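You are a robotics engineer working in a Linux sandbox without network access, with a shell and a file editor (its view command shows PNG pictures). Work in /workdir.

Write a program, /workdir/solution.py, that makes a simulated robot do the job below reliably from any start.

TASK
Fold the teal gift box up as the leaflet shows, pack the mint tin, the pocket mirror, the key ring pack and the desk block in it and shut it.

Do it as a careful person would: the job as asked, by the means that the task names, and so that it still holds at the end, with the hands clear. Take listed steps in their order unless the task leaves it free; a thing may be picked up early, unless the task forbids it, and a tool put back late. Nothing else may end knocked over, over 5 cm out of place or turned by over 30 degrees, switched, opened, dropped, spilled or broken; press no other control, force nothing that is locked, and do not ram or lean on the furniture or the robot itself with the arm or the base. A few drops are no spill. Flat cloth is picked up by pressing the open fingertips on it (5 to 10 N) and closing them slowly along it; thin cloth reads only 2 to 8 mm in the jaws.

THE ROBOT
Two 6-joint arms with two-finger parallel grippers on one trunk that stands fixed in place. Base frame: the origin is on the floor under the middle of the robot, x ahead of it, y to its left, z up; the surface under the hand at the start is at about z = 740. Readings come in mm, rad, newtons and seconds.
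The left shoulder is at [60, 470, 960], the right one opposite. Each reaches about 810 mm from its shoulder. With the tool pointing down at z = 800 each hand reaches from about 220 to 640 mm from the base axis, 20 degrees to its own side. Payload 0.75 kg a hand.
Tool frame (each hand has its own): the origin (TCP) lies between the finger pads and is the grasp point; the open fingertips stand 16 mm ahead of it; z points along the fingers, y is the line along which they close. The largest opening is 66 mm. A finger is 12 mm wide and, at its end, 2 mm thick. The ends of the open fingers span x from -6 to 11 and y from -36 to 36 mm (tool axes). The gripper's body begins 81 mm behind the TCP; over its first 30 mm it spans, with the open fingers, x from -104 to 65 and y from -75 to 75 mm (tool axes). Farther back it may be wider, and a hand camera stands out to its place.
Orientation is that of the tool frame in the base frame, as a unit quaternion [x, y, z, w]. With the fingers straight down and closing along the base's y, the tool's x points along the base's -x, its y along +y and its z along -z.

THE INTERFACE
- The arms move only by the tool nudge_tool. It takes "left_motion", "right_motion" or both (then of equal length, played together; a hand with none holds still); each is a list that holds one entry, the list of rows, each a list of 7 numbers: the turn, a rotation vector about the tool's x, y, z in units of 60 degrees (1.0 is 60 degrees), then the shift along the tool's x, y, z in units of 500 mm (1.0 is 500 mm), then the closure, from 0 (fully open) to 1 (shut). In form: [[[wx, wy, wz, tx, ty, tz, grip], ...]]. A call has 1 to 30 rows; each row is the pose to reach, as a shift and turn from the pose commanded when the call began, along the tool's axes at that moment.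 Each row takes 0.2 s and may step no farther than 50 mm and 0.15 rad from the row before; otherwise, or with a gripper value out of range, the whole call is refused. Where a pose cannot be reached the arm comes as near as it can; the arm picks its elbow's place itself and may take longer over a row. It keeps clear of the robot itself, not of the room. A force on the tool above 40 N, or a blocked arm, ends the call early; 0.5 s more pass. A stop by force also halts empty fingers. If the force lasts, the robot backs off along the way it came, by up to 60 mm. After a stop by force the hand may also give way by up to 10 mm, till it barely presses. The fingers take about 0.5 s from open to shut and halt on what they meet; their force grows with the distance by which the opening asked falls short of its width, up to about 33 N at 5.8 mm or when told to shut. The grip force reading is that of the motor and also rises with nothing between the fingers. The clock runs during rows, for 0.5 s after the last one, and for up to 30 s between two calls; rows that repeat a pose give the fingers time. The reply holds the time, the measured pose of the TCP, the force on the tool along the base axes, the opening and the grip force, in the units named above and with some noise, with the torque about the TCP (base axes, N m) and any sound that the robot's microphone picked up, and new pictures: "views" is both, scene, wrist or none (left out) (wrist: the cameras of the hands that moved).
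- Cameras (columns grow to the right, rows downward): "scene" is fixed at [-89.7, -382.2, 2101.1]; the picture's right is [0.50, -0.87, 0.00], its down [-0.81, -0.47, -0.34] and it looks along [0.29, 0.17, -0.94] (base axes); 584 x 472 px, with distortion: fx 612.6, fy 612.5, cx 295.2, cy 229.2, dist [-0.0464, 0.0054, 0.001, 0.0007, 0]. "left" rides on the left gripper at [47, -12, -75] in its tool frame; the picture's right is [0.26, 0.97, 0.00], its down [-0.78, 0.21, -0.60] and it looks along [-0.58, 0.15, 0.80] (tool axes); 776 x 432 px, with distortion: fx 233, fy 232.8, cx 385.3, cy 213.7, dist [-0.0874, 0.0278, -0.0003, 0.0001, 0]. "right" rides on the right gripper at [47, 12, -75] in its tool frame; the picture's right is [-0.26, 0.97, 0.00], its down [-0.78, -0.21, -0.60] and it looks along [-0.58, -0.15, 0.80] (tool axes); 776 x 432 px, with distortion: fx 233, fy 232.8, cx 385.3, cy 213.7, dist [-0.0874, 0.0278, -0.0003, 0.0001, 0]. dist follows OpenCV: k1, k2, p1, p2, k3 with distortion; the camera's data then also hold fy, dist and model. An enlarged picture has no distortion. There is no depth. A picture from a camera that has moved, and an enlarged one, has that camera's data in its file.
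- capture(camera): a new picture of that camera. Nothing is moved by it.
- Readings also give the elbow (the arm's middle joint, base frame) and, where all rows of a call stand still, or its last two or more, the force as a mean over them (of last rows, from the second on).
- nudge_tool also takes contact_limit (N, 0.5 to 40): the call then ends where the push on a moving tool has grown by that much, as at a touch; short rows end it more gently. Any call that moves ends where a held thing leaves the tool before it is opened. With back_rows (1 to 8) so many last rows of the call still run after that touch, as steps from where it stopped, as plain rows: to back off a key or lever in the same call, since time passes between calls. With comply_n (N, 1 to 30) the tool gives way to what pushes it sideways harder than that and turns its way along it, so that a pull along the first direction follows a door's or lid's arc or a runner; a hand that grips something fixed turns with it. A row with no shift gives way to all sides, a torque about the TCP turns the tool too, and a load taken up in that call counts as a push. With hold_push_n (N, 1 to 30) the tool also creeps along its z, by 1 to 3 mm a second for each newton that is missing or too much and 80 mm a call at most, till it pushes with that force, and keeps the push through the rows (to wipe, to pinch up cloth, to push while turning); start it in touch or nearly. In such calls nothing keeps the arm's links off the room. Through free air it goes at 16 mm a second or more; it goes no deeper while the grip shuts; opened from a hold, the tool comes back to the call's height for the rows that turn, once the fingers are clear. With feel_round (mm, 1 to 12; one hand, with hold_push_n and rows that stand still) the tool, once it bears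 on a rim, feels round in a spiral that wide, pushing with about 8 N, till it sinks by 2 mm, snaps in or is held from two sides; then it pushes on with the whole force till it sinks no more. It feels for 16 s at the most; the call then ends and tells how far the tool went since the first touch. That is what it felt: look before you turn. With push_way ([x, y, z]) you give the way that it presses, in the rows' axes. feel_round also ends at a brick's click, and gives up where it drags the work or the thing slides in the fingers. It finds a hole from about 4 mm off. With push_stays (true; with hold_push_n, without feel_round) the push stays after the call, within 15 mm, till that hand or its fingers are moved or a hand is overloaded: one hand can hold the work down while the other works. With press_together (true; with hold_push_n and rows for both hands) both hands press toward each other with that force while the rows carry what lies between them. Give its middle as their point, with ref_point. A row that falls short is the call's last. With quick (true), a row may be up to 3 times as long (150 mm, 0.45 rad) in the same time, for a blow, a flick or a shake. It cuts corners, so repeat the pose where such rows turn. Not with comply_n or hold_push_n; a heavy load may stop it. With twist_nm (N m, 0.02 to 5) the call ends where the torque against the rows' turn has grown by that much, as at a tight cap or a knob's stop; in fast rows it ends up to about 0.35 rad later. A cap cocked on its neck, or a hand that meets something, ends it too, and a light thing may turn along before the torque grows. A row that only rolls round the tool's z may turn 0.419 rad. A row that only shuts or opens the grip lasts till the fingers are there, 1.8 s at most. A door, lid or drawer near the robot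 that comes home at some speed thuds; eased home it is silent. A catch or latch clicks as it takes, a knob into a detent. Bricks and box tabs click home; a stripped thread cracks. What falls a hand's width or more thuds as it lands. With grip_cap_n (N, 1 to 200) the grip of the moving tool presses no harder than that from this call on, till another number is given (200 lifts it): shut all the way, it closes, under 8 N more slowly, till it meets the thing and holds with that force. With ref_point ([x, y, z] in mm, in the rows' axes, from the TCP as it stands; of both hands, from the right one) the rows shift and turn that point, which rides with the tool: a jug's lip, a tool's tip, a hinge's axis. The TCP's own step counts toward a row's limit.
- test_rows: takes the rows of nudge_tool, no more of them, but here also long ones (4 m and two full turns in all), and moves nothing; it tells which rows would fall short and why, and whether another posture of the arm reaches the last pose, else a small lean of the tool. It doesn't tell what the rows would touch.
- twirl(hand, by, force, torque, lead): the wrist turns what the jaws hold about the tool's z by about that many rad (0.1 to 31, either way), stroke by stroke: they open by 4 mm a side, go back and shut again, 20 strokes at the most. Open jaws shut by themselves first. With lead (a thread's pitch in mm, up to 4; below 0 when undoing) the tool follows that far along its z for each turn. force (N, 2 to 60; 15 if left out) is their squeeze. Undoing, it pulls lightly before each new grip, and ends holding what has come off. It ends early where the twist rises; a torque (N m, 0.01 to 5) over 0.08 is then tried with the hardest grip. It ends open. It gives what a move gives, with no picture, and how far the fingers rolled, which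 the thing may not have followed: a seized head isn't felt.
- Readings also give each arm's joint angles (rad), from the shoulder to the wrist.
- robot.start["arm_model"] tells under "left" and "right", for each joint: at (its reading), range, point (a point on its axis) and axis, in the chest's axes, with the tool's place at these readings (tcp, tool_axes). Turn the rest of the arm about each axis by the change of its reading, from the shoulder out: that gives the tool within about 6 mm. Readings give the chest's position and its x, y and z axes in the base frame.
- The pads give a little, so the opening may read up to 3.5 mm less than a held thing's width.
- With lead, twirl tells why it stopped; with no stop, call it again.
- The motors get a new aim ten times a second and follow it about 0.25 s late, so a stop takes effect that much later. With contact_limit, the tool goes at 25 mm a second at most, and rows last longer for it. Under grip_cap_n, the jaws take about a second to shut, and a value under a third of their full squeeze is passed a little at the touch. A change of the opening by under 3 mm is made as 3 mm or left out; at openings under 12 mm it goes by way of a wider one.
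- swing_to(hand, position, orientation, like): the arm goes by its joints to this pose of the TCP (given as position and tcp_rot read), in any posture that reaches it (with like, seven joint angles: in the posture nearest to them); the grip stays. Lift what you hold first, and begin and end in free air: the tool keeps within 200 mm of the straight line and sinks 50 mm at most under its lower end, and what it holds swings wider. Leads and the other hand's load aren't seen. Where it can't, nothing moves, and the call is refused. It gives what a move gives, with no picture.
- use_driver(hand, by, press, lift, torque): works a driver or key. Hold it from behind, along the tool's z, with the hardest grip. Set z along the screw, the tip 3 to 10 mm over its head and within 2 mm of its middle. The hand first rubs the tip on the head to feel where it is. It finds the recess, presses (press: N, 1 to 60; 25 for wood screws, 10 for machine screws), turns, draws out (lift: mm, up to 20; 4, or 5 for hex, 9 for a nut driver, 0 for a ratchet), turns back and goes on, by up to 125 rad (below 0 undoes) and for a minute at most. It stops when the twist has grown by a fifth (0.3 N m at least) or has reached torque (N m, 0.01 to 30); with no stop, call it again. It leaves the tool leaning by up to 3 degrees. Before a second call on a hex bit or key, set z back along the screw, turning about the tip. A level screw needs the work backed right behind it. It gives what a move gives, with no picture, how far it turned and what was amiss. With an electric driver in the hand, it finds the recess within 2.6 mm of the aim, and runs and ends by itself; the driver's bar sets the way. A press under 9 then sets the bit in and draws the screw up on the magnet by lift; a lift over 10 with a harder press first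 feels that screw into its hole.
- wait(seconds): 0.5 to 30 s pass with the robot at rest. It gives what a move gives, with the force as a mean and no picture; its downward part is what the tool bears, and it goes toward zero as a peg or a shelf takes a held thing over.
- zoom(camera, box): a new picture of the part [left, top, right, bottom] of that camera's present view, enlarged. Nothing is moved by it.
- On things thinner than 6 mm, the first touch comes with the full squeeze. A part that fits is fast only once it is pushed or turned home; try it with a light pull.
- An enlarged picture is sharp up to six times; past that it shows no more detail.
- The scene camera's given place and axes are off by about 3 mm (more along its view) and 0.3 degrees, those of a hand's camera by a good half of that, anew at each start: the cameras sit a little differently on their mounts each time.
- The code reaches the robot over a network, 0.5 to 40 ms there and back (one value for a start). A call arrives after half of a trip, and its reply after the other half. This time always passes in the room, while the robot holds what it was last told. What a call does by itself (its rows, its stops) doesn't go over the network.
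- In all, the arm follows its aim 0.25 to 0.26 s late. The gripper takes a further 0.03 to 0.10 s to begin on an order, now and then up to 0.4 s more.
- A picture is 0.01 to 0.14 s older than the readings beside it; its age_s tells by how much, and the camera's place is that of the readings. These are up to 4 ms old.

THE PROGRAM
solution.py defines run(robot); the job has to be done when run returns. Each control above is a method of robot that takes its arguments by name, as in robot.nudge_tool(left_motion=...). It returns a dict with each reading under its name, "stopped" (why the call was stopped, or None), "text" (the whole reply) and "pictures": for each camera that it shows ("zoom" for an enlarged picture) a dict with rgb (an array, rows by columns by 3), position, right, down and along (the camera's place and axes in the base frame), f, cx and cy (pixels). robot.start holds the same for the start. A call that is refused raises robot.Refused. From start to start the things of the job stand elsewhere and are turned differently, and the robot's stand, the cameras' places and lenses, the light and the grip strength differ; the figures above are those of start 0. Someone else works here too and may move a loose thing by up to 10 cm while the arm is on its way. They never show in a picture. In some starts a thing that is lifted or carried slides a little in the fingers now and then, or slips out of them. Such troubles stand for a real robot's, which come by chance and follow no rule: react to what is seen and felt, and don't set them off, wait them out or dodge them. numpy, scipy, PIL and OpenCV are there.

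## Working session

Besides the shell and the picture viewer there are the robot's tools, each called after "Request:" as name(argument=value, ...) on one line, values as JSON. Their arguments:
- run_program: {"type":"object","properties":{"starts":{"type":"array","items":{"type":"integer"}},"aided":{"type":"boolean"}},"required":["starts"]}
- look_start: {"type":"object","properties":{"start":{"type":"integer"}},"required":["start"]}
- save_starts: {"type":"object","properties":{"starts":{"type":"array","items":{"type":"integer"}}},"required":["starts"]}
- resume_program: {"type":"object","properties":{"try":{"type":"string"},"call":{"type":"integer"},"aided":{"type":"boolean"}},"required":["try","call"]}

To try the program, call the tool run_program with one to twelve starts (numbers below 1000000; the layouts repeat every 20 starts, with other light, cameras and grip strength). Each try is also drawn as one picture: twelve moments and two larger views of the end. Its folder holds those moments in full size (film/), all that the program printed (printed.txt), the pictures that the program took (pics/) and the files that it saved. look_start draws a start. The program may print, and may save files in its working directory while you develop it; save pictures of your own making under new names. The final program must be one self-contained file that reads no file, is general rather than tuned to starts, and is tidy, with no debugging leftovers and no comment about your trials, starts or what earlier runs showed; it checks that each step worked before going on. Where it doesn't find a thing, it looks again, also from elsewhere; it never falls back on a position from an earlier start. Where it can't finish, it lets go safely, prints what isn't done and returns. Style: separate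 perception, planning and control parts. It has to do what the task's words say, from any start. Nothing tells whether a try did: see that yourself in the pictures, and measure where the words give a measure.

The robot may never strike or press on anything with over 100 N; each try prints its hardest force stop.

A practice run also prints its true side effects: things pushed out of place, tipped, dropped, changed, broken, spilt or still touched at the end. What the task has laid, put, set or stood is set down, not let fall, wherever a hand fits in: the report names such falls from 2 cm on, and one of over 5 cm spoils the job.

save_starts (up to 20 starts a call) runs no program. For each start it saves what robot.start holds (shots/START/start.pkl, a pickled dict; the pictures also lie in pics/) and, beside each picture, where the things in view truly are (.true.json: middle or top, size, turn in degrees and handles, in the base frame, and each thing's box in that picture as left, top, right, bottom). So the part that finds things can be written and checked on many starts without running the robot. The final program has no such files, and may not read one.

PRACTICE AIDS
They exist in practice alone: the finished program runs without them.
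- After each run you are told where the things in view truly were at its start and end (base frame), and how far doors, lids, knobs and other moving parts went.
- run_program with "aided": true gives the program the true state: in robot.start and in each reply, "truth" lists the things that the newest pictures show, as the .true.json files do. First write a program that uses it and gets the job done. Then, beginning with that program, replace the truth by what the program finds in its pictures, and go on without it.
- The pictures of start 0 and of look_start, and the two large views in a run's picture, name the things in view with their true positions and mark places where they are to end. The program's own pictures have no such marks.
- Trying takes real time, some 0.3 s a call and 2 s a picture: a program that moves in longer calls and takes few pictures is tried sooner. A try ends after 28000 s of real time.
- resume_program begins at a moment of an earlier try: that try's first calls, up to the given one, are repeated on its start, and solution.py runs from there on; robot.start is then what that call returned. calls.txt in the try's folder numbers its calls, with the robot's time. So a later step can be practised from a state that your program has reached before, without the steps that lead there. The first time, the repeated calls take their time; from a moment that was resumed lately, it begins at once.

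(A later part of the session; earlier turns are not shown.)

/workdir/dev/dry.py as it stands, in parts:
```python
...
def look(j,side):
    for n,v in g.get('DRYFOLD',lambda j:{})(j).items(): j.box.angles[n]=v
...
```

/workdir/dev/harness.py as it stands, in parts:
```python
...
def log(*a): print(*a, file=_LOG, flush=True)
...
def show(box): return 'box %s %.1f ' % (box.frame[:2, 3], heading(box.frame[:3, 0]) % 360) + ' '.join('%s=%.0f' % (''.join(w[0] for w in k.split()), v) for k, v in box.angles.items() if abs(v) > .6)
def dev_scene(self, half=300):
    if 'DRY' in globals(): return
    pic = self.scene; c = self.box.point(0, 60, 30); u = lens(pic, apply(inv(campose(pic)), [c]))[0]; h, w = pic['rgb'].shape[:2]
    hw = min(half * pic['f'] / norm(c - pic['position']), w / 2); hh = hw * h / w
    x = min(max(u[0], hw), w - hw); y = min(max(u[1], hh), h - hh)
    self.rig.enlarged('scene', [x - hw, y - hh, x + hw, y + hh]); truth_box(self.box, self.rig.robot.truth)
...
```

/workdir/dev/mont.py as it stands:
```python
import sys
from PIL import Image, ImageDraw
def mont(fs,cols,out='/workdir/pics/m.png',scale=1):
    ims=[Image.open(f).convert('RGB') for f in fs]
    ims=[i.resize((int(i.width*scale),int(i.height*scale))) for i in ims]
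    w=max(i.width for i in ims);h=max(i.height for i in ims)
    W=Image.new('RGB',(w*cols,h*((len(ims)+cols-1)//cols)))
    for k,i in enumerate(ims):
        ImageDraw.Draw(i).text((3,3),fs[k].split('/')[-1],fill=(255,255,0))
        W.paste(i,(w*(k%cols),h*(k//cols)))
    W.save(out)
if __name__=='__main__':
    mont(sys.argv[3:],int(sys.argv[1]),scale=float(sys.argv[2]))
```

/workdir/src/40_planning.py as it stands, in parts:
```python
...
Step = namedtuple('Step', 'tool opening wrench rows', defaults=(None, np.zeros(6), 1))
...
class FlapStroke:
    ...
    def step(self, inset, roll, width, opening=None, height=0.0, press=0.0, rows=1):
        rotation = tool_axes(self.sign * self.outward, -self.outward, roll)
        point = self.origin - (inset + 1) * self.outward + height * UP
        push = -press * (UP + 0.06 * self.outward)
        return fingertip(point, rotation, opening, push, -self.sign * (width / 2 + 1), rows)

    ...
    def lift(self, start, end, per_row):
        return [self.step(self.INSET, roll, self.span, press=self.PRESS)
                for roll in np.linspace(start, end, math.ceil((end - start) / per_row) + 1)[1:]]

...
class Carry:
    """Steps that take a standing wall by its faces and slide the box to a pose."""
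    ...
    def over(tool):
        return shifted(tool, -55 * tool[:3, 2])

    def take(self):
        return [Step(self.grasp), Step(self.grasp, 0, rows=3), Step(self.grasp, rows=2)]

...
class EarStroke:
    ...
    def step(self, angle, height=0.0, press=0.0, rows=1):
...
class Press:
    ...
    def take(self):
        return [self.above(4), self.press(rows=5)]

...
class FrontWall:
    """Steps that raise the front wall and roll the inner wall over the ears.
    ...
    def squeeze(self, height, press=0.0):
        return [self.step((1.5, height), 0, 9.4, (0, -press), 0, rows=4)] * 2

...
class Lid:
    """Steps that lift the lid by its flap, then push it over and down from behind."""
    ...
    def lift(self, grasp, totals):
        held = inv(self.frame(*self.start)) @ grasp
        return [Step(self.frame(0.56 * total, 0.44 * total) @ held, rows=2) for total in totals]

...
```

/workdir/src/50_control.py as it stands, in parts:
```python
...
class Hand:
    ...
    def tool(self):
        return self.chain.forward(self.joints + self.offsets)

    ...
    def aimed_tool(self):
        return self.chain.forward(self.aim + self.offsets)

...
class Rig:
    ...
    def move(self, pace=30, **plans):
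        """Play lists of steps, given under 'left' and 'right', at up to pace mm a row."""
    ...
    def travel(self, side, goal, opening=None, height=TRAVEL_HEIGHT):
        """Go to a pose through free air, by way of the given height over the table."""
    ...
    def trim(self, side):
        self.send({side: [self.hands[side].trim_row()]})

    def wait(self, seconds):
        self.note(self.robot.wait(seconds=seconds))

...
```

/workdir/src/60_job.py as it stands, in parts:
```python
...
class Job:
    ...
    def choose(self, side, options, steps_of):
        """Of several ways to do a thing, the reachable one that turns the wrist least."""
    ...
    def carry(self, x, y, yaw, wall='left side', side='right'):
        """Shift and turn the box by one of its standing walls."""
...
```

```bash
cd /workdir; cat dev/harness.py dev/s1.py dev/s2.py dev/b.sh dev/o.sh dev/dry.py dev/ik.py; cat dev/vis1.py
```

```text
# ---------------------------------------------------------------- dev harness
import glob, os, pickle, time, traceback
np.set_printoptions(precision=1, suppress=True, linewidth=170)
_LOG = open('out.txt', 'w')
def log(*a): print(*a, file=_LOG, flush=True)
class Proxy:
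    def __init__(s, robot): s.r = robot; s.start = robot.start; s.n = 0; s.t = robot.start['time_s']; s.truth = robot.start.get('truth'); s.Refused = getattr(robot, 'Refused', Exception); s.npic = 0
    def __getattr__(s, name):
        def call(**k):
            r = getattr(s.r, name)(**k); s.n += 1; s.t = r.get('time_s', s.t); s.npic += len(r.get('pictures') or {})
            if r.get('pictures'): s.truth = r.get('truth')
            t = [l for l in r.get('text', '').splitlines() if not l.startswith(('left_', 'right_', 'time_s', 'chest')) and len(l) > 3 and 'joints allow' not in l and 'stops so far' not in l and 'picture' not in l and '.png' not in l]
            if t and not r.get('pictures'): log('  TEXT', s.n, t)
            return r
        return call
def tname(t): return t['name'].replace('teal gift box', '').strip()
def truth_box(box, truth):
    T = {tname(t): t for t in truth or []}
    for n in PANELS:
        if n in T: box.angles[n] = T[n]['now']
    if '' in T and box.frame is None: box.frame = table_pose(*T['']['centre'][:2], T['']['yaw'])
    x0 = np.r_[box.frame[:2, 3], heading(box.frame[:3, 0])]
    def res(x):
        b = Box(table_pose(*x), box.angles); F = b.panel_frames(); r = list((x - x0) * .001)
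        if '' in T: r += list(x[:2] - T['']['centre'][:2]) + [wrap(x[2] - T['']['yaw'])]
        for n, p in PANELS.items():
            if n in T and p.parent:
                c, o = b.crease(n); ax = F[p.parent][:3, :3] @ np.cross(p.outward, UP); d = np.array(T[n]['pivot']) - c
                d -= ax * (d @ ax) * (0 if n.endswith(('wall', 'top', 'flap')) or n == 'lid' else 1)
                if p.parent == 'base' or all(a in T or abs(box.angles[a]) < .5 for a in anc(n)): r += list(d[:2])
        return r
    box.frame = table_pose(*least_squares(res, x0, loss='soft_l1').x)
def anc(n):
    p = PANELS[n].parent
    return [] if p in (None, 'base') else [p] + anc(p)
def show(box): return 'box %s %.1f ' % (box.frame[:2, 3], heading(box.frame[:3, 0]) % 360) + ' '.join('%s=%.0f' % (''.join(w[0] for w in k.split()), v) for k, v in box.angles.items() if abs(v) > .6)
def dev_scene(self, half=300):
    if 'DRY' in globals(): return
    pic = self.scene; c = self.box.point(0, 60, 30); u = lens(pic, apply(inv(campose(pic)), [c]))[0]; h, w = pic['rgb'].shape[:2]
    hw = min(half * pic['f'] / norm(c - pic['position']), w / 2); hh = hw * h / w
    x = min(max(u[0], hw), w - hw); y = min(max(u[1], hh), h - hh)
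    self.rig.enlarged('scene', [x - hw, y - hh, x + hw, y + hh]); truth_box(self.box, self.rig.robot.truth)
def dev_look(self, side):
    if 'DRY' in globals(): return
    R = self.rig.robot; pic = self.rig.picture(side); tw = R.truth; truth_box(self.box, tw)
    h = self.hands[side]
    pickle.dump(dict(pic=pic, eye=h.tool @ inv(h.reading) @ campose(pic) @ h.mount, frame=self.box.frame, angles=self.box.angles, tool=h.tool, side=side), open('look_%04d.pkl' % R.n, 'wb'))
    log('t%.0f c%d' % (R.t, R.n), show(self.box))
def dev_angle(self, names, side='right'):
    if 'DRY' in globals(): return
    self.rig.picture(side); T = {tname(t): t for t in self.rig.robot.truth or []}
    log('    c%d' % self.rig.robot.n, [T[n]['now'] if n in T else None for n in names], T.get('', {}).get('centre'), T.get('', {}).get('yaw'))
Job.look = dev_look; Job.dev_angle = dev_angle; Job.dev_scene = dev_scene
def dev_calibrate(self):
    B = self.box.frame; O = []; c = B[:3, 3]
    for h in ('right', 'left'):
        a = self.hands[h]; s = 1 if h == 'right' else -1
        self.park('left' if h == 'right' else 'right')
        yy = min(c[1], -60) if h == 'right' else max(c[1] + 110, -20)
        V = [(330, yy, 150, 0, 0, 0), (300, yy - s * 120, 130, 0, 0, s * 60), (400, yy - s * 40, 120, 30, s * 90, s * 90), (320, yy - s * 110, 220, 15, s * 180, s * 20), (390, yy + s * 10, 100, 25, s * 60, s * 10), (300, yy, 110, 25, s * 90, s * 50)]
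        for i, (x, y, z, t, az, yaw) in enumerate(V):
            try: self.rig.travel(h, pose([x, y, TABLE + z], tool_axes(turn(UP, yaw) @ Y, -(turn(UP, az) @ X), t)), 66, height=0)
            except Stopped as e: log(e); continue
            if 'DRY' in globals(): continue
            pic = self.rig.picture(h); Mt = inv(a.reading) @ campose(pic); q = a.joints
            Xc, n, e = fit_flat(pic, inv(a.tool @ Mt) @ B)
            if n < 40: log('bad view', h, i); continue
            O.append((h, q, Mt, Xc, np.linalg.cholesky(inv(fit_flat.info[3] + np.diag([.5**2] * 3 + [.002**2] * 3))).T))
            def res(x, raw=False):
                Bx = B @ twist(np.r_[x[24:26], 0, 0, 0, x[26]]); R = []
                for hh, q, Mt, Xc, Wt in O:
                    k = 0 if hh == 'right' else 12
                    E = inv(self.hands[hh].chain.forward(q + x[k:k + 6]) @ Mt @ twist(x[k + 6:k + 12])) @ Bx @ inv(Xc); c = np.array([0, 0, 100.])
                    e = np.r_[apply(E, c) - c, to_rotvec(E[:3, :3])]; R.append(e if raw else Wt @ e)
                return np.array(R) if raw else np.r_[np.ravel(R), x / sig]
            sig = np.r_[np.tile([.04] * 6 + [1.5] * 3 + [.004] * 3, 2), .3, .3, .002]
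            if i in (0, len(V) - 1):
                x = least_squares(res, np.zeros(27), x_scale=sig).x
                for hh, k in (('right', 0), ('left', 12)): self.hands[hh].offsets = x[k:k + 6]; self.hands[hh].mount = twist(x[k + 6:k + 12])
    if O: log('cal', np.degrees(x[:6]), x[6:9], np.degrees(x[12:18]), x[18:21], res(x, True)[:, :3].std(0))
def ckpt(job, name):
    R = job.rig.robot
    if 'DRY' in globals(): return
    d = {k: v for k, v in vars(job).items() if k not in ('rig', 'hands', 'box', 'sight')}
    H = {s: ({k: v for k, v in vars(h).items() if k != 'chain'}, vars(h.chain)) for s, h in job.hands.items()}
    pickle.dump(dict(job=d, hands=H, box=vars(job.box), t=R.t, n=R.n), open(f'ck_{name}.pkl', 'wb')); log('CKPT', name, 'call', R.n, 't', R.t, 'wall %.0f' % (time.time() - T0))
def load(job, d, R):
    vars(job).update(d['job']); job.rig = Rig.__new__(Rig); job.rig.robot = R; job.rig.hands = job.hands = {}
    for s, (v, c) in d['hands'].items():
        h = job.hands[s] = Hand.__new__(Hand); h.relief = np.zeros(6); h.squeeze = 0; vars(h).update(v); h.chain = Chain.__new__(Chain); vars(h.chain).update(c)
    job.box = Box(None); vars(job.box).update(d['box']); R.n = d['n']
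def begin(robot):
    R = Proxy(robot)
    if robot.start['time_s'] == 0:
        job = Job(R); job.scene = robot.start['pictures']['scene']; job.box = Box(None); truth_box(job.box, R.truth); return job, None
    for f in ([DRY] if 'DRY' in globals() else sorted(glob.glob('/workdir/runs/*/ck_*.pkl'))[::-1]):
        d = pickle.load(open(f, 'rb'))
        if 'hands' in d and ('DRY' in globals() or abs(d['t'] - R.t) < 2.5 and all(np.allclose(d['hands'][s][0]['reading'][:3, 3], robot.start[s + '_position'], atol=.6) for s in ('left', 'right'))):
            job = Job.__new__(Job); load(job, d, R); log('resumed', f); return job, os.path.basename(f)[3:-4]
    raise RuntimeError('no checkpoint')
def run(robot):
    global T0
    T0 = time.time(); job, done = begin(robot); names = [n for n, _ in STAGES]
    try:
        for n, f in STAGES[names.index(done) + 1 if done in names else 0:]:
            f(job)
            if n != 'cal': job.dev_scene(); log(show(job.box))
            ckpt(job, n)
    except Exception:
        log(traceback.format_exc()[-900:])
        if 'DRY' in globals(): raise
    log('end wall %.0f' % (time.time() - T0))
def st_ears(j):
    j.carry(370, -190, 180)
    for n in ('right front ear', 'left front ear', 'left back ear', 'right back ear'): j.fold_ear(n)
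STAGES = [('cal', dev_calibrate), ('slide', lambda j: j.slide(min(j.box.frame[0, 3], 335), min(j.box.frame[1, 3], -190))),
          ('far', lambda j: j.fold_flap(['left side'], 88)),
          ('near', lambda j: (j.carry(386, -200, 174), j.fold_flap(['right side'], 88, along=-65))),
          ('sides', lambda j: None),
          ('ears', st_ears),
          ('inner', lambda j: j.fold_flap(['wall top', 'inner wall'], 58, roll=34)),
          ('raise', lambda j: (j.carry(330, -205, 180), j.raise_front(False))),
          ('front', lambda j: (j.carry(310, -145, 180), j.raise_front(True))),
          ]
N = ['back wall', 'lid', 'lid flap', 'left lid wing', 'right lid wing', 'left side', 'right side', 'left back ear']
def st_wings(j):
    j.box.angles.update({'wall top': 84, 'inner wall': 95})
    j.fold_flap(['left lid wing'], 76, along=20)
def st_flap(j):
    j.carry(405, -140, 180)
    j.fold_flap(['lid flap'], 95, along=-12)
def st_near(j):
    j.fold_flap(['right lid wing'], 76, along=-28)
STAGES = [('try', None), ('farwing', st_wings), ('flap', st_flap), ('nearwing', st_near)]
#!/bin/bash
cd /workdir; cat src/*.py dev/vis1.py dev/harness.py "$@" > solution.py
#!/bin/bash
cd /workdir; n=$(ls runs | tail -1 | cut -c1-3); for d in runs/${n}_*; do echo $d; cut -c1-${1:-200} $d/out.txt; done; date +%T
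# kinematic dry run of solution.py.  usage: dry.py START | runs/NNN/ck_x.pkl
import sys,pickle,os,numpy as np
from scipy.spatial.transform import Rotation as Rot
arg=sys.argv[1];ck=None if arg.isdigit() else os.path.abspath(arg);os.makedirs('/tmp/dry',exist_ok=True);os.chdir('/tmp/dry')
g={'DRY':ck};exec(open('/workdir/solution.py').read(),g)
if ck: start={'time_s':1}
else:
    import json
    start=pickle.load(open(f'/workdir/shots/{arg}/start.pkl','rb'));start['truth']=json.load(open(f'/workdir/shots/{arg}/pics/000_scene.true.json'))['things']
class R:
    def __getattr__(s,n): return lambda **k:{'stopped':None,'text':'','pictures':{'zoom':None,'left':None,'right':None,'scene':None}}
r=R();r.start=start
def note(s,r):
    for h in s.hands.values(): h.joints=h.aim;h.reading=h.chain.forward(h.aim);h.width=h.opening
    return r
g['Rig'].note=note
def look(j,side):
    for n,v in g.get('DRYFOLD',lambda j:{})(j).items(): j.box.angles[n]=v
def angle(j,names,side=None):
    for n in names: j.box.angles[n]=min(j.box.angles[n]+(20 if 'ear' not in n else 42)/len(names),102 if n=="lid flap" else 92)
g['Job'].look=look;g['Job'].dev_angle=angle
g['run'](r);print(open('out.txt').read()[-300:]);print('dry ok')
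import pickle,os,numpy as np
os.makedirs('/tmp/dry',exist_ok=True);os.chdir('/tmp/dry')
exec(open('/workdir/solution.py').read())
ST=pickle.load(open('/workdir/shots/10/start.pkl','rb'));H={s:Hand(s,ST) for s in ('left','right')}
def q(side,T):
    j=H[side].chain.posture(T)
    return None if j is None else np.degrees(j).round()
def tf(T,P): return apply(T,P)
def twist2(v,c): return pose(v[:3]+c-from_rotvec(v[3:])@c,from_rotvec(v[3:]))
Rot=Rotation
TH=3.0
HALF=[(0,-205.6),(36,-205.6),(37.5,-208.5),(69,-208.5),(70.4,-205.6),(90.7,-205.6),(93.8,-158),(93.8,-151.6),(97.8,-151.6),(97.8,-101),None,(99.2,-157.2),(134,-157.2),(144,-136.8),(144,-98),(146.2,-98),(146.2,99.6),(144,99.6),(144,136.8),(134,156.4),(99.2,156.4),None,(92.6,159.2),(105,165),(118,178),(134,204.8),(134,322.8),(93,338.4),(92.6,346),(87,346),(75.6,388),(0,388)]
SLOT=[(34.8,-96.8),(34.8,-92),(71.6,-92),(71.6,-96.8),(34.8,-96.8)]
def outline(step=5):
    P=[];N=[];I=[]
    k=0
    for line in (HALF,SLOT):
        for a,b in zip(line,line[1:]):
            k+=1
            if a is None or b is None: continue
            a,b=np.array(a,float),np.array(b,float);L=np.linalg.norm(b-a)
            if L<8: continue
            n=max(1,int(L/step));d=(b-a)/L
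            for t in (np.arange(n)+.5)/n:
                for s in (1,-1):
                    p=a+(b-a)*t;P.append([p[0]*s,p[1],0]);N.append([d[1]*s,-d[0],0]);I.append(k*s)
    return np.array(P),np.array(N),np.array(I)
def campose(pic): return pose(pic['position'],Rot.from_matrix(np.stack([pic['right'],pic['down'],pic['along']],1)).as_matrix())
def lens(pic,Q):
    z=np.maximum(Q[:,2],1e-3);x=Q[:,0]/z;y=Q[:,1]/z
    if 'dist' in pic:
        k1,k2,p1,p2,k3=pic['dist'];r2=np.minimum(x*x+y*y,6);k=1+k1*r2+k2*r2*r2+k3*r2**3
        x,y=x*k+2*p1*x*y+p2*(r2+2*x*x),y*k+p1*(r2+2*y*y)+2*p2*x*y
    return np.stack([pic['cx']+pic['f']*x,pic['cy']+pic.get('fy',pic['f'])*y],-1)
def fit_flat(pic,X,radii=(40,30,20,12,8,5,4,3,3),draw=None):
    # X: box -> camera
    rgb=cv2.GaussianBlur(pic['rgb'].astype(np.float32),(0,0),0.7)
    r,g,bl=rgb[...,0],rgb[...,1],rgb[...,2]
    teal=(g-r)/(g+r+20)
    img=np.dstack([teal,r,g-r])
    P0,N,I=outline();h,w=r.shape
    for rad in radii:
        eye=inv(X)[:3,3]
        P=P0.copy();P[:,2]=np.where(((eye-P0)*N).sum(1)>0,0,TH)
        Q=tf(X,P);u=lens(pic,Q);D=np.cross([0,0,1],N)
        t=lens(pic,tf(X,P+D*.5))-u;n=np.stack([t[:,1],-t[:,0]],1);n/=np.linalg.norm(n,axis=1)[:,None]+1e-9
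        n*=np.sign(((lens(pic,tf(X,P+N*.5))-u)*n).sum(1))[:,None]
        s=np.arange(-rad-3,rad+3.01,.5)
        S=(u[:,None]+n[:,None]*s[None,:,None]).astype(np.float32)
        V=cv2.remap(img,S,None,cv2.INTER_LINEAR,borderValue=(0,0,0))
        tin=V[:,:-12,0];tout=V[:,12:,0];rout=V[:,12:,1]
        G=(V[:,7:-5,1]-V[:,5:-7,1])
        ok=(tin>.13)&(tout<.03)&(rout>60)
        sc=np.where(ok,G,0);k=np.clip(sc.argmax(1),1,sc.shape[1]-2);a=np.arange(len(k))
        g0,g1,g2=G[a,k-1],G[a,k],G[a,k+1]
        d=s[6:-6][k]+.5*np.clip((g0-g2)/(2*(g0-2*g1+g2)-1e-6),-1,1)
        good=(sc[a,k]>6)&(Q[:,2]>20)&(u[:,0]>2)&(u[:,0]<w-3)&(u[:,1]>2)&(u[:,1]<h-3)
        if good.sum()<12: return X,0,9
        c=np.array([0,0,100.])
        J=np.stack([((lens(pic,tf(twist2(np.eye(6)[j]*e,c),Q))-u)*n).sum(1)/e for j,e in enumerate([.1]*3+[1e-3]*3)],1)[good];d=d[good]
        x=np.zeros(6);L=np.diag([1/10**2]*3+[1/.1**2]*3)*rad
        for _ in range(6):
            wt=1/(1+((d-J@x)/(rad*.2))**2)**2
            x=np.linalg.solve(J.T@(J*wt[:,None])+L,J.T@(wt*d))
        X=twist2(x,c)@X
    res=d-J@x
    if draw is not None:
        im=pic['rgb'].copy()
        for p in lens(pic,tf(X,P))[Q[:,2]>20]: cv2.circle(im,tuple(map(int,np.clip(p,-1e4,1e4))),1,(255,0,0),-1)
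        for p in u[good]: cv2.circle(im,tuple(map(int,p)),1,(255,255,0),-1)
        draw.append(im)
    fit_flat.info=(I[good],res,Q[good,2]/pic['f'],np.linalg.inv(J.T@(J*wt[:,None])/.4**2+L))
    return X,good.sum(),np.median(np.abs(res))
```

```bash
cd /workdir; sed -n '/^def st_try/,$p' runs/044_start10/solution.py; ls runs/045_start10 runs/045_start10/film; cat runs/045_start10/out.txt | tail -60
```

```text
def st_try(self):
    left = self.hands['left']; right = self.hands['right']
    self.carry(335, -140, 180)
    sign = self.choose('left', (1, -1), lambda sign: FrontWall(self.box, sign).raise_wall())
    hold = Hold(self.box, (30, 45), self.box.direction(Y))
    self.rig.travel('right', hold.above().tool, 0, height=90)
    self.rig.move(right=hold.take())
    self.rig.travel('left', FrontWall(self.box, sign, 70).entry(90).tool, MAX_OPENING)
    self.look('left')
    plan = FrontWall(self.box, sign, 70)
    self.rig.move(left=[plan.entry(70), plan.entry(8), plan.entry(8)], grip_cap_n=200)
    self.rig.trim('left')
    N = ['front wall', 'wall top', 'inner wall', 'left side', 'right side']
    def play(steps, trims=0, show=True, **k):
        self.rig.move(left=steps, right=[hold.press(-0.5 * step.wrench[:3] * [1, 1, 0]) for step in steps], **k)
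        for _ in range(trims):
            if gap(left.tool, left.aimed_tool)[0] > 2.5: self.rig.trim('left')
        if show:
            log('   L', left.tool[:3, 3] - left.aimed_tool[:3, 3], np.degrees(left.joints - left.aim), left.force, 'w', left.width, left.squeeze); self.dev_angle(N, 'left')
    play(plan.scoop() + plan.raise_wall(), 1)
    steps = plan.roll_over()
    play(steps[:6]); play(steps[6:8]); play(steps[8:])
    play([plan.step((1.5, 24), 0, 9.4, (0, -6), 0, rows=4)] * 3, grip_cap_n=12)
    self.rig.move(right=hold.leave())
    R = tool_axes(self.box.direction([1, .3, 0]), self.box.direction(Y), 28)
    self.rig.travel('right', fingertip(self.box.point(-84, -96, 100), R).tool, 0, height=110)
    self.look('right')
    p = self.box.point(-84, -96, 56)
    self.rig.move(right=[fingertip(p + 6 * UP, R, rows=3)] * 2); self.rig.trim('right')
    def show(f): log('   R', f, right.tool[:3, 3] - right.aimed_tool[:3, 3], right.force, 'L', left.tool[:3, 3] - left.aimed_tool[:3, 3], left.force, left.width, left.squeeze); self.dev_angle(N, 'right')
    for f in (16, 26, 34, 40):
        try: self.rig.move(right=[fingertip(p - f / 12 * UP, R, push=-f * UP, rows=3)] * 2)
        except Stopped as e: log(e); break
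        show(f)
    for z, f in ((18, 20), (10, 28)):
        self.rig.move(left=[plan.step((1.5, z), 0, 9.4, (0, -f), 0, rows=4)] * 2); show(0)
    self.rig.move(right=[fingertip(p + 5 * UP, R, rows=5), fingertip(p + 50 * UP, R), fingertip(p + 80 * UP + self.box.direction(Y) * 150, R)])
    self.rig.move(left=[plan.step((1.5, 16), 0, 9.4, (0, 0), 0, rows=4)] + plan.leave()[1:]); self.dev_angle(N, 'left')
    self.park('right'); self.park('left')
STAGES = [('front', None), ('try', st_try)]
runs/045_start10:
calls.txt
ck_farwing.pkl
ck_flap.pkl
ck_nearwing.pkl
film
film.png
look_0408.pkl
look_0420.pkl
look_0430.pkl
look_0439.pkl
look_0446.pkl
look_0459.pkl
look_0468.pkl
look_0477.pkl
look_0486.pkl
look_0489.pkl
look_0497.pkl
look_0507.pkl
look_0518.pkl
look_0527.pkl
look_0536.pkl
out.txt
pics
printed.txt
solution.py

runs/045_start10/film:
00_668s.png
01_703s.png
02_703s.png
03_744s.png
04_786s.png
05_828s.png
06_828s.png
07_872s.png
08_922s.png
09_975s.png
10_975s.png
11_1018s.png
resumed /workdir/runs/044_start10/ck_try.pkl
t738 c408 box [ 338.1 -134.8] 179.6 fw=90 wt=84 iw=95 rs=89 ls=89 rfe=90 lfe=90 rbe=75 lbe=73
  pry left lid wing from 0.3 span 46.4 w [46.8, 46.5, 45.9, 30.6] 30.6 S 0.0 F [-0.6 -0.6 16.2]
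    c417 [8.2] [338.0, -135.0, 742.0] 179.0
t765 c420 box [ 338.2 -134.8] 179.5 fw=90 wt=84 iw=95 rs=89 ls=89 rfe=90 lfe=90 rbe=75 lbe=73 llw=8
  pry left lid wing from 8.2 span 46.0 w [49.5, 47.7, 37.5] 37.5 S 17.1 F [ 0.4 -2.1 22. ]
    c427 [57.5] [336.0, -134.0, 742.0] 179.0
t787 c430 box [ 334.6 -135. ] 178.7 fw=90 wt=84 iw=95 rs=89 ls=89 rfe=90 lfe=90 rbe=75 lbe=73 llw=31
  pinch left lid wing from 31.2 w 4.2 2.1 2.1 F [-1.4 -1.5 22.5] [ 0.2 -0.5  0.5]
    c436 [133.7] [336.0, -134.0, 742.0] 178.0
t811 c439 box [ 331.6 -136.2] 179.2 fw=90 wt=84 iw=95 rs=89 ls=89 rfe=90 lfe=90 rbe=75 lbe=73 llw=79
box [ 331.6 -136.2] 179.2 fw=90 wt=84 iw=95 rs=89 ls=89 rfe=90 lfe=90 rbe=75 lbe=73 llw=79
CKPT farwing call 440 t 810.7 wall 172
t825 c446 box [ 404.9 -138.7] 180.0 fw=90 wt=84 iw=95 rs=89 ls=89 rfe=90 lfe=90 rbe=75 lbe=73 llw=79
  pry lid flap from 0.3 span 46.0 w [44.4, 44.1, 39.6, 37.8] 37.8 S 18.5 F [-6.6 -3.5 22.7]
    c456 [50.0] [405.0, -139.0, 742.0] 180.0
t860 c459 box [ 405.1 -134.2] 180.0 fw=90 wt=84 iw=95 lf=25 rs=89 ls=89 rfe=90 lfe=90 rbe=75 lbe=73 llw=79
  TEXT 463 ['stopped in row 7 (right hand): the force on the tool passed its limit at 40 N (the readings are from after the stop); the commanded pose is now the measured one']
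  stopped stopped in row 7 (right hand): the force on the tool passed its limit at 40 N (the readings are from after the stop); the commanded pose is now the measured one
t872 c468 box [ 420.6 -122.8] 179.1 fw=90 wt=84 iw=95 lf=51 rs=89 ls=89 rfe=90 lfe=90 rbe=75 lbe=73 llw=79
  pinch lid flap from 50.7 w 1.8 2.1 2.1 F [-4.5 -2.4 13.7] [0.1 0.  0.8]
    c474 [133.0] [425.0, -126.0, 742.0] 179.0
t895 c477 box [ 423.7 -124.6] 179.0 fw=90 wt=84 iw=95 lf=78 rs=89 ls=89 rfe=90 lfe=90 rbe=75 lbe=72 llw=79
  over lid flap from 78.5 to 170.62992125984252 w 8.277395440346499 6.3 6.9 0.1 F [-6.5 -4.8 25.8] [-3.2 -5.1 -0.1]
    c483 [169.4] [425.0, -127.0, 741.0] 179.0
t923 c486 box [ 425.6 -121.8] 178.7 fw=90 wt=84 iw=95 lf=101 rs=89 ls=89 rfe=90 lfe=90 rbe=75 lbe=72 llw=79
box [ 425.6 -121.8] 178.7 fw=90 wt=84 iw=95 lf=101 rs=89 ls=89 rfe=90 lfe=90 rbe=75 lbe=72 llw=79
CKPT flap call 487 t 923.3 wall 422
t927 c489 box [ 425.6 -121.8] 178.7 fw=90 wt=84 iw=95 lf=101 rs=89 ls=89 rfe=90 lfe=90 rbe=75 lbe=72 llw=79
  pry right lid wing from 0.1 span 46.4 w [42.0, 31.8] 31.8 S 0.0 F [-0.2  0.4 17.4]
    c494 [0.1] [425.0, -122.0, 742.0] 179.0
t939 c497 box [ 424.6 -122. ] 178.5 fw=90 wt=84 iw=95 lf=101 rs=89 ls=89 rfe=90 lfe=90 rbe=75 lbe=72 llw=79
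  pry right lid wing from 0.1 span 46.4 w [46.5, 46.2, 32.1] 32.1 S 0.2 F [ 0.8 -0.3 17.1]
    c504 [4.3] [424.0, -122.0, 742.0] 178.0
t957 c507 box [ 422.5 -123. ] 178.0 fw=90 wt=84 iw=95 lf=101 rs=89 ls=89 rfe=90 lfe=90 rbe=75 lbe=72 rlw=4 llw=79
  pry right lid wing from 4.2 span 46.3 w [42.9, 39.3, 39.6] 39.6 S 20.3 F [-7.8 -2.2 17.7]
    c514 [51.4] [423.0, -123.0, 742.0] 178.0
  TEXT 515 ['stopped in row 7 (right hand): the held thing left the tool; the commanded pose is now the measured one']
t979 c518 box [ 424.6 -122. ] 179.1 fw=90 wt=84 iw=95 lf=101 rs=89 ls=89 rfe=90 lfe=90 rbe=75 lbe=72 rlw=26 llw=79
  TEXT 522 ['stopped in row 14 (right hand): the force on the tool passed its limit at 43 N (the readings are from after the stop); the commanded pose is now the measured one']
  stopped stopped in row 14 (right hand): the force on the tool passed its limit at 43 N (the readings are from after the stop); the commanded pose is now the measured one
t994 c527 box [ 439.2 -116.8] 181.1 fw=90 wt=84 iw=95 lf=101 rs=89 ls=89 rfe=90 lfe=90 rbe=74 lbe=72 rlw=61 llw=79
  pinch right lid wing from 60.6 w 2.1 2.1 2.1 F [-0.6  0.3 11. ] [5.1 2.6 1.5]
    c533 [131.8] [445.0, -114.0, 742.0] -179.0
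t1017 c536 box [ 443.3 -113.4] 180.9 fw=90 wt=84 iw=95 lf=101 rs=89 ls=89 rfe=90 lfe=90 rbe=74 lbe=72 rlw=78 llw=78
box [ 443.3 -113.4] 180.9 fw=90 wt=84 iw=95 lf=101 rs=89 ls=89 rfe=90 lfe=90 rbe=74 lbe=72 rlw=78 llw=78
CKPT nearwing call 537 t 1017.2 wall 640
end wall 640
```

```bash
cd /workdir; ls runs/045_start10/pics | tail -5; ls pics | head -50
```

```text
597_right.png
600_right.json
600_right.png
601_zoom.json
601_zoom.png
m.png
m0.png
m1.png
```

View /workdir/runs/045_start10/film/11_1018s.png

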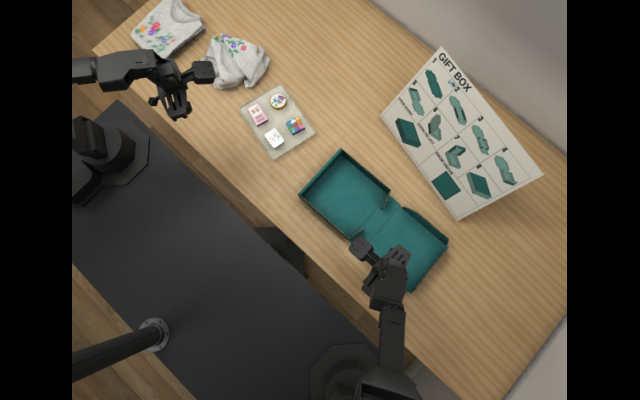

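```bash
cd /workdir; cat > dev/s2.py <<'E'
N = ['back wall', 'lid', 'lid flap', 'left lid wing', 'right lid wing', 'left side', 'right side', 'left back ear']
def rep(self, tag):
    l, r = self.hands['left'], self.hands['right']
    log('  ', tag, 'R', r.tool[:3, 3] - r.aimed_tool[:3, 3], r.force, r.width, 'L', l.tool[:3, 3] - l.aimed_tool[:3, 3], l.force, l.width)
    self.dev_scene(); log('      c%d' % self.rig.robot.n, show(self.box))
def st_place(j):
    j.carry(360, -140, 180)
def st_lift(self):
    rig = self.rig
    rig.travel('right', Carry.over(Carry(self.box, 'lid flap', self.box.frame, -1).grasp), 34, height=90)
    self.look('right')
    sign = self.choose('left', (1, -1), lambda sign: FrontWall(self.box, sign, 40).squeeze(28))
    front = FrontWall(self.box, sign, 40)
    rig.travel('left', front.step((14, 100), 0, 34).tool, 34)
    rig.move(left=[front.step((14, 70), 0, 34, rows=2)]); rig.trim('left')
    rig.move(left=[front.step((14, 28), 0, 34)] + front.squeeze(28, 5), grip_cap_n=200)
    sign = self.choose('right', (1, -1), lambda sign: Lid(self.box, 1).lift(Carry(self.box, 'lid flap', self.box.frame, sign).grasp, (0, 20, 45)))
    flap = Carry(self.box, 'lid flap', self.box.frame, sign)
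    log('sign', sign)
    rig.travel('right', flap.over(flap.grasp), 34, height=90)
    rig.move(right=flap.take(), grip_cap_n=20)
    rep(self, 'pinched')
    lid = Lid(self.box, 1)
    rig.move(right=lid.lift(flap.grasp, (3, 8, 15, 22, 30, 37, 45, 52)))
    rig.wait(5)
    rep(self, 'lifted')
    back = lid.lift(flap.grasp, (45, 37, 30, 24))
    rig.move(right=back + [Step(back[-1].tool, 40, rows=3), Step(flap.over(back[-1].tool))])
    rep(self, 'released')
    self.front = front
STAGES = [('nearwing', None), ('place', st_place), ('lift', st_lift)]
E
sed -i "s/if k not in ('rig', 'hands', 'box', 'sight')}/if k not in ('rig', 'hands', 'box', 'sight', 'front')}/" dev/harness.py
dev/b.sh dev/s2.py; python3 dev/dry.py runs/045_start10/ck_nearwing.pkl
```

```text
Traceback (most recent call last):
  File "/workdir/dev/dry.py", line 22, in <module>
    g['run'](r);print(open('out.txt').read()[-300:]);print('dry ok')
    ~~~~~~~~^^^
  File "<string>", line 1218, in run
  File "<string>", line 1231, in st_place
  File "<string>", line 910, in carry
  File "<string>", line 801, in travel
  File "<string>", line 670, in posture
Stopped: the right hand cannot reach [ 541. -112.  832.]
```

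```bash
cd /workdir; sed -i "s/    j.carry(360, -140, 180)/    j.carry(365, -140, 180, 'right side')/" dev/s2.py; dev/b.sh dev/s2.py; python3 dev/dry.py runs/045_start10/ck_nearwing.pkl
```

```text
ed R [0. 0. 0.] [ 3.   1.2 -1.5] 40.0 L [0. 0. 0.] [-0.9  0.1  0.3] 0.0
      c551 box [ 365. -140.] 180.0 fw=90 wt=84 iw=95 lf=101 rs=89 ls=89 rfe=90 lfe=90 rbe=74 lbe=72 rlw=78 llw=78
box [ 365. -140.] 180.0 fw=90 wt=84 iw=95 lf=101 rs=89 ls=89 rfe=90 lfe=90 rbe=74 lbe=72 rlw=78 llw=78
end wall 0

dry ok
```

Request:
resume_program(try="045_start10", call=537, aided=true)

```text
start 10: the program ran to its end; ended at 1057 s after 20 calls; force stops 2, the hardest at 43 N; side effects: gift box front is still touched; gift box inner is still touched; picture: runs/046_start10/film.png
truly, at the start (base frame, mm): teal gift box middle [406.0, -191.0, 741.0], turned 162.0 degrees; mint tin middle [429.0, 176.0, 752.0], turned -10.0 degrees; teal gift box inside top [405.0, -192.0, 743.0], turned 162.0 degrees; pocket mirror middle [531.0, 258.0, 752.0], turned 7.0 degrees; key ring pack middle [451.0, 276.0, 752.0], turned -16.0 degrees; desk block middle [507.0, 157.0, 752.0], turned -17.0 degrees; teal gift box right side middle [290.0, -153.0, 741.0], turned to 0.0 degrees (shut 90.0, open 0.0); teal gift box right front ear middle [329.0, -32.0, 741.0], turned to -0.0 degrees (shut 90.0, open 0.0); teal gift box front wall middle [445.0, -70.0, 741.0], turned to -0.0 degrees (shut 90.0, open 0.0); teal gift box wall top middle [454.0, -43.0, 741.0], turned to -0.0 degrees (shut 90.0, open 0.0); order tray middle [480.0, 217.0, 744.0], turned -13.0 degrees; teal gift box inner wall middle [462.0, -17.0, 741.0], turned to 0.0 degrees (shut 90.0, open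 0.0); teal gift box right back ear middle [251.0, -273.0, 741.0], turned to 0.0 degrees (shut 90.0, open 0.0); teal gift box back wall middle [366.0, -311.0, 741.0], turned to -0.0 degrees (shut 90.0, open 0.0); white printed t-shirt middle [536.0, 465.0, 764.0], its own corners (two of the hem, then the upper outer ends) [[529.0, 495.0, 741.0], [517.0, 473.0, 741.0], [560.0, 416.0, 741.0], [456.0, 481.0, 747.0]], the middle of its top edge [597.0, 466.0, 750.0], 23% lying open; teal gift box left side middle [521.0, -228.0, 741.0], turned to 0.0 degrees (shut 90.0, open 0.0)
truly, at the end (base frame, mm): teal gift box middle [366.0, -138.0, 742.0], turned -179.0 degrees; mint tin middle [429.0, 176.0, 752.0], turned -10.0 degrees; teal gift box inside top [366.0, -140.0, 744.0], turned -179.0 degrees; pocket mirror middle [531.0, 258.0, 752.0], turned 7.0 degrees; key ring pack middle [451.0, 276.0, 752.0], turned -16.0 degrees; desk block middle [507.0, 157.0, 752.0], turned -17.0 degrees; teal gift box inner wall middle [364.0, -43.0, 768.0], turned to 97.7 degrees (shut 90.0, open 0.0); teal gift box front wall middle [364.0, -36.0, 767.0], turned to 89.6 degrees (shut 90.0, open 0.0); teal gift box wall top middle [364.0, -39.0, 792.0], turned to 82.8 degrees (shut 90.0, open 0.0); teal gift box right side middle [269.0, -139.0, 767.0], turned to 89.0 degrees (shut 90.0, open 0.0); teal gift box lid flap middle [370.0, -472.0, 799.0], turned to 97.7 degrees (shut 90.0, open 0.0); teal gift box lid middle [369.0, -385.0, 760.0], turned to 12.9 degrees (shut 90.0, open 0.0); teal gift box right lid wing middle [273.0, -385.0, 780.0], turned to 77.7 degrees (shut 90.0, open 0.0); teal gift box left lid wing middle [465.0, -383.0, 780.0], turned to 78.5 degrees (shut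 90.0, open 0.0); teal gift box left side middle [462.0, -137.0, 767.0], turned to 89.0 degrees (shut 90.0, open 0.0); teal gift box right back ear middle [297.0, -245.0, 768.0], turned to 74.5 degrees (shut 90.0, open 0.0)
truly, parts that move: teal gift box right side turns from 90 (shut) to 0 (open) degrees: 0 at the start, 0 to 89 on the way, 89 at the end; teal gift box right front ear turns from 90 (shut) to 0 (open) degrees: -0 at the start, -0 to 89.6 on the way, 89.6 at the end; teal gift box front wall turns from 90 (shut) to 0 (open) degrees: -0 at the start, -0 to 90.5 on the way, 89.6 at the end; teal gift box wall top turns from 90 (shut) to 0 (open) degrees: -0 at the start, -0 to 84.1 on the way, 82.8 at the end; teal gift box inner wall turns from 90 (shut) to 0 (open) degrees: 0 at the start, 0 to 97.7 on the way, 97.7 at the end; teal gift box right back ear turns from 90 (shut) to 0 (open) degrees: 0 at the start, 0 to 74.9 on the way, 74.5 at the end; teal gift box back wall turns from 90 (shut) to 0 (open) degrees: -0 at the start, -0.6 to 0.3 on the way, -0.1 at the end; teal gift box left side turns from 90 (shut) to 0 (open) degrees: 0 at the start, 0 to 89 on the way, 89 at the end
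```

```bash
cd /workdir; dev/o.sh
```

```text
runs/046_start10
resumed /workdir/runs/045_start10/ck_nearwing.pkl
box [ 364.4 -140.9] 180.3 fw=90 wt=84 iw=95 lf=101 rs=89 ls=89 rfe=90 lfe=90 rbe=74 lbe=72 rlw=78 llw=78
CKPT place call 542 t 1027.7 wall 20
t1032 c544 box [ 364.4 -140.6] 180.3 fw=90 wt=84 iw=95 lf=101 rs=89 ls=89 rfe=90 lfe=90 rbe=74 lbe=72 rlw=78 llw=78
sign -1
   pinched R [-3.4  3.2 -2.6] [1.5 2.6 0.4] 2.1 L [ 1.5  3.8 -5.7] [ 1.2 -2.   7.8] 8.4
      c551 box [ 364.4 -138. ] 180.2 fw=90 wt=84 iw=97 lf=100 rs=89 ls=89 rfe=90 lfe=90 rbe=74 lbe=72 rlw=78 llw=78
   lifted R [-1.1  2.   0.4] [-2.6 -2.4 -0.5] 2.1 L [ 2.   4.  -5.8] [ 0.6 -1.   7.7] 8.4
      c554 box [ 365.1 -136.2] 180.6 fw=90 wt=84 iw=97 l=40 lf=98 rs=89 ls=89 rfe=90 lfe=90 rbe=74 lbe=72 rlw=78 llw=78
   released R [0.2 2.3 1.5] [-0.5  0.8 -1.4] 40.2 L [ 2.   3.6 -5.9] [ 0.1 -2.6  7.3] 8.4
      c556 box [ 365.5 -137.9] 180.8 fw=90 wt=83 iw=98 l=13 lf=98 rs=89 ls=89 rfe=90 lfe=90 rbe=74 lbe=72 rlw=78 llw=78
box [ 365.5 -137.9] 180.8 fw=90 wt=83 iw=98 l=13 lf=98 rs=89 ls=89 rfe=90 lfe=90 rbe=74 lbe=72 rlw=78 llw=78
CKPT lift call 557 t 1057.0 wall 90
end wall 90
13:13:10
```

```bash
cd /workdir; ls runs/046_start10/pics/*.png; python3 dev/mont.py 2 1 $(ls runs/046_start10/pics/*zoom.png | sed -n 2,5p); tail -22 runs/046_start10/calls.txt | cut -c1-200
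```

```text
runs/046_start10/pics/603_zoom.png
runs/046_start10/pics/608_zoom.png
runs/046_start10/pics/610_right.png
runs/046_start10/pics/617_zoom.png
runs/046_start10/pics/620_zoom.png
runs/046_start10/pics/622_zoom.png
runs/046_start10/pics/623_zoom.png
536 1017.2 s capture
537 1017.6 s zoom
538 1019.8 s nudge_tool
539 1022.8 s nudge_tool
540 1025.3 s nudge_tool
541 1027.7 s nudge_tool
542 1027.7 s zoom
543 1031.7 s nudge_tool
544 1031.7 s capture
545 1035.2 s nudge_tool
546 1036.1 s nudge_tool
547 1036.8 s nudge_tool
548 1039.3 s nudge_tool
549 1040.5 s nudge_tool
550 1043.8 s nudge_tool
551 1043.8 s zoom
552 1047.8 s nudge_tool
553 1053.3 s wait
554 1053.4 s zoom
555 1057.0 s nudge_tool
556 1057.0 s zoom
557 1057.2 s zoom
```

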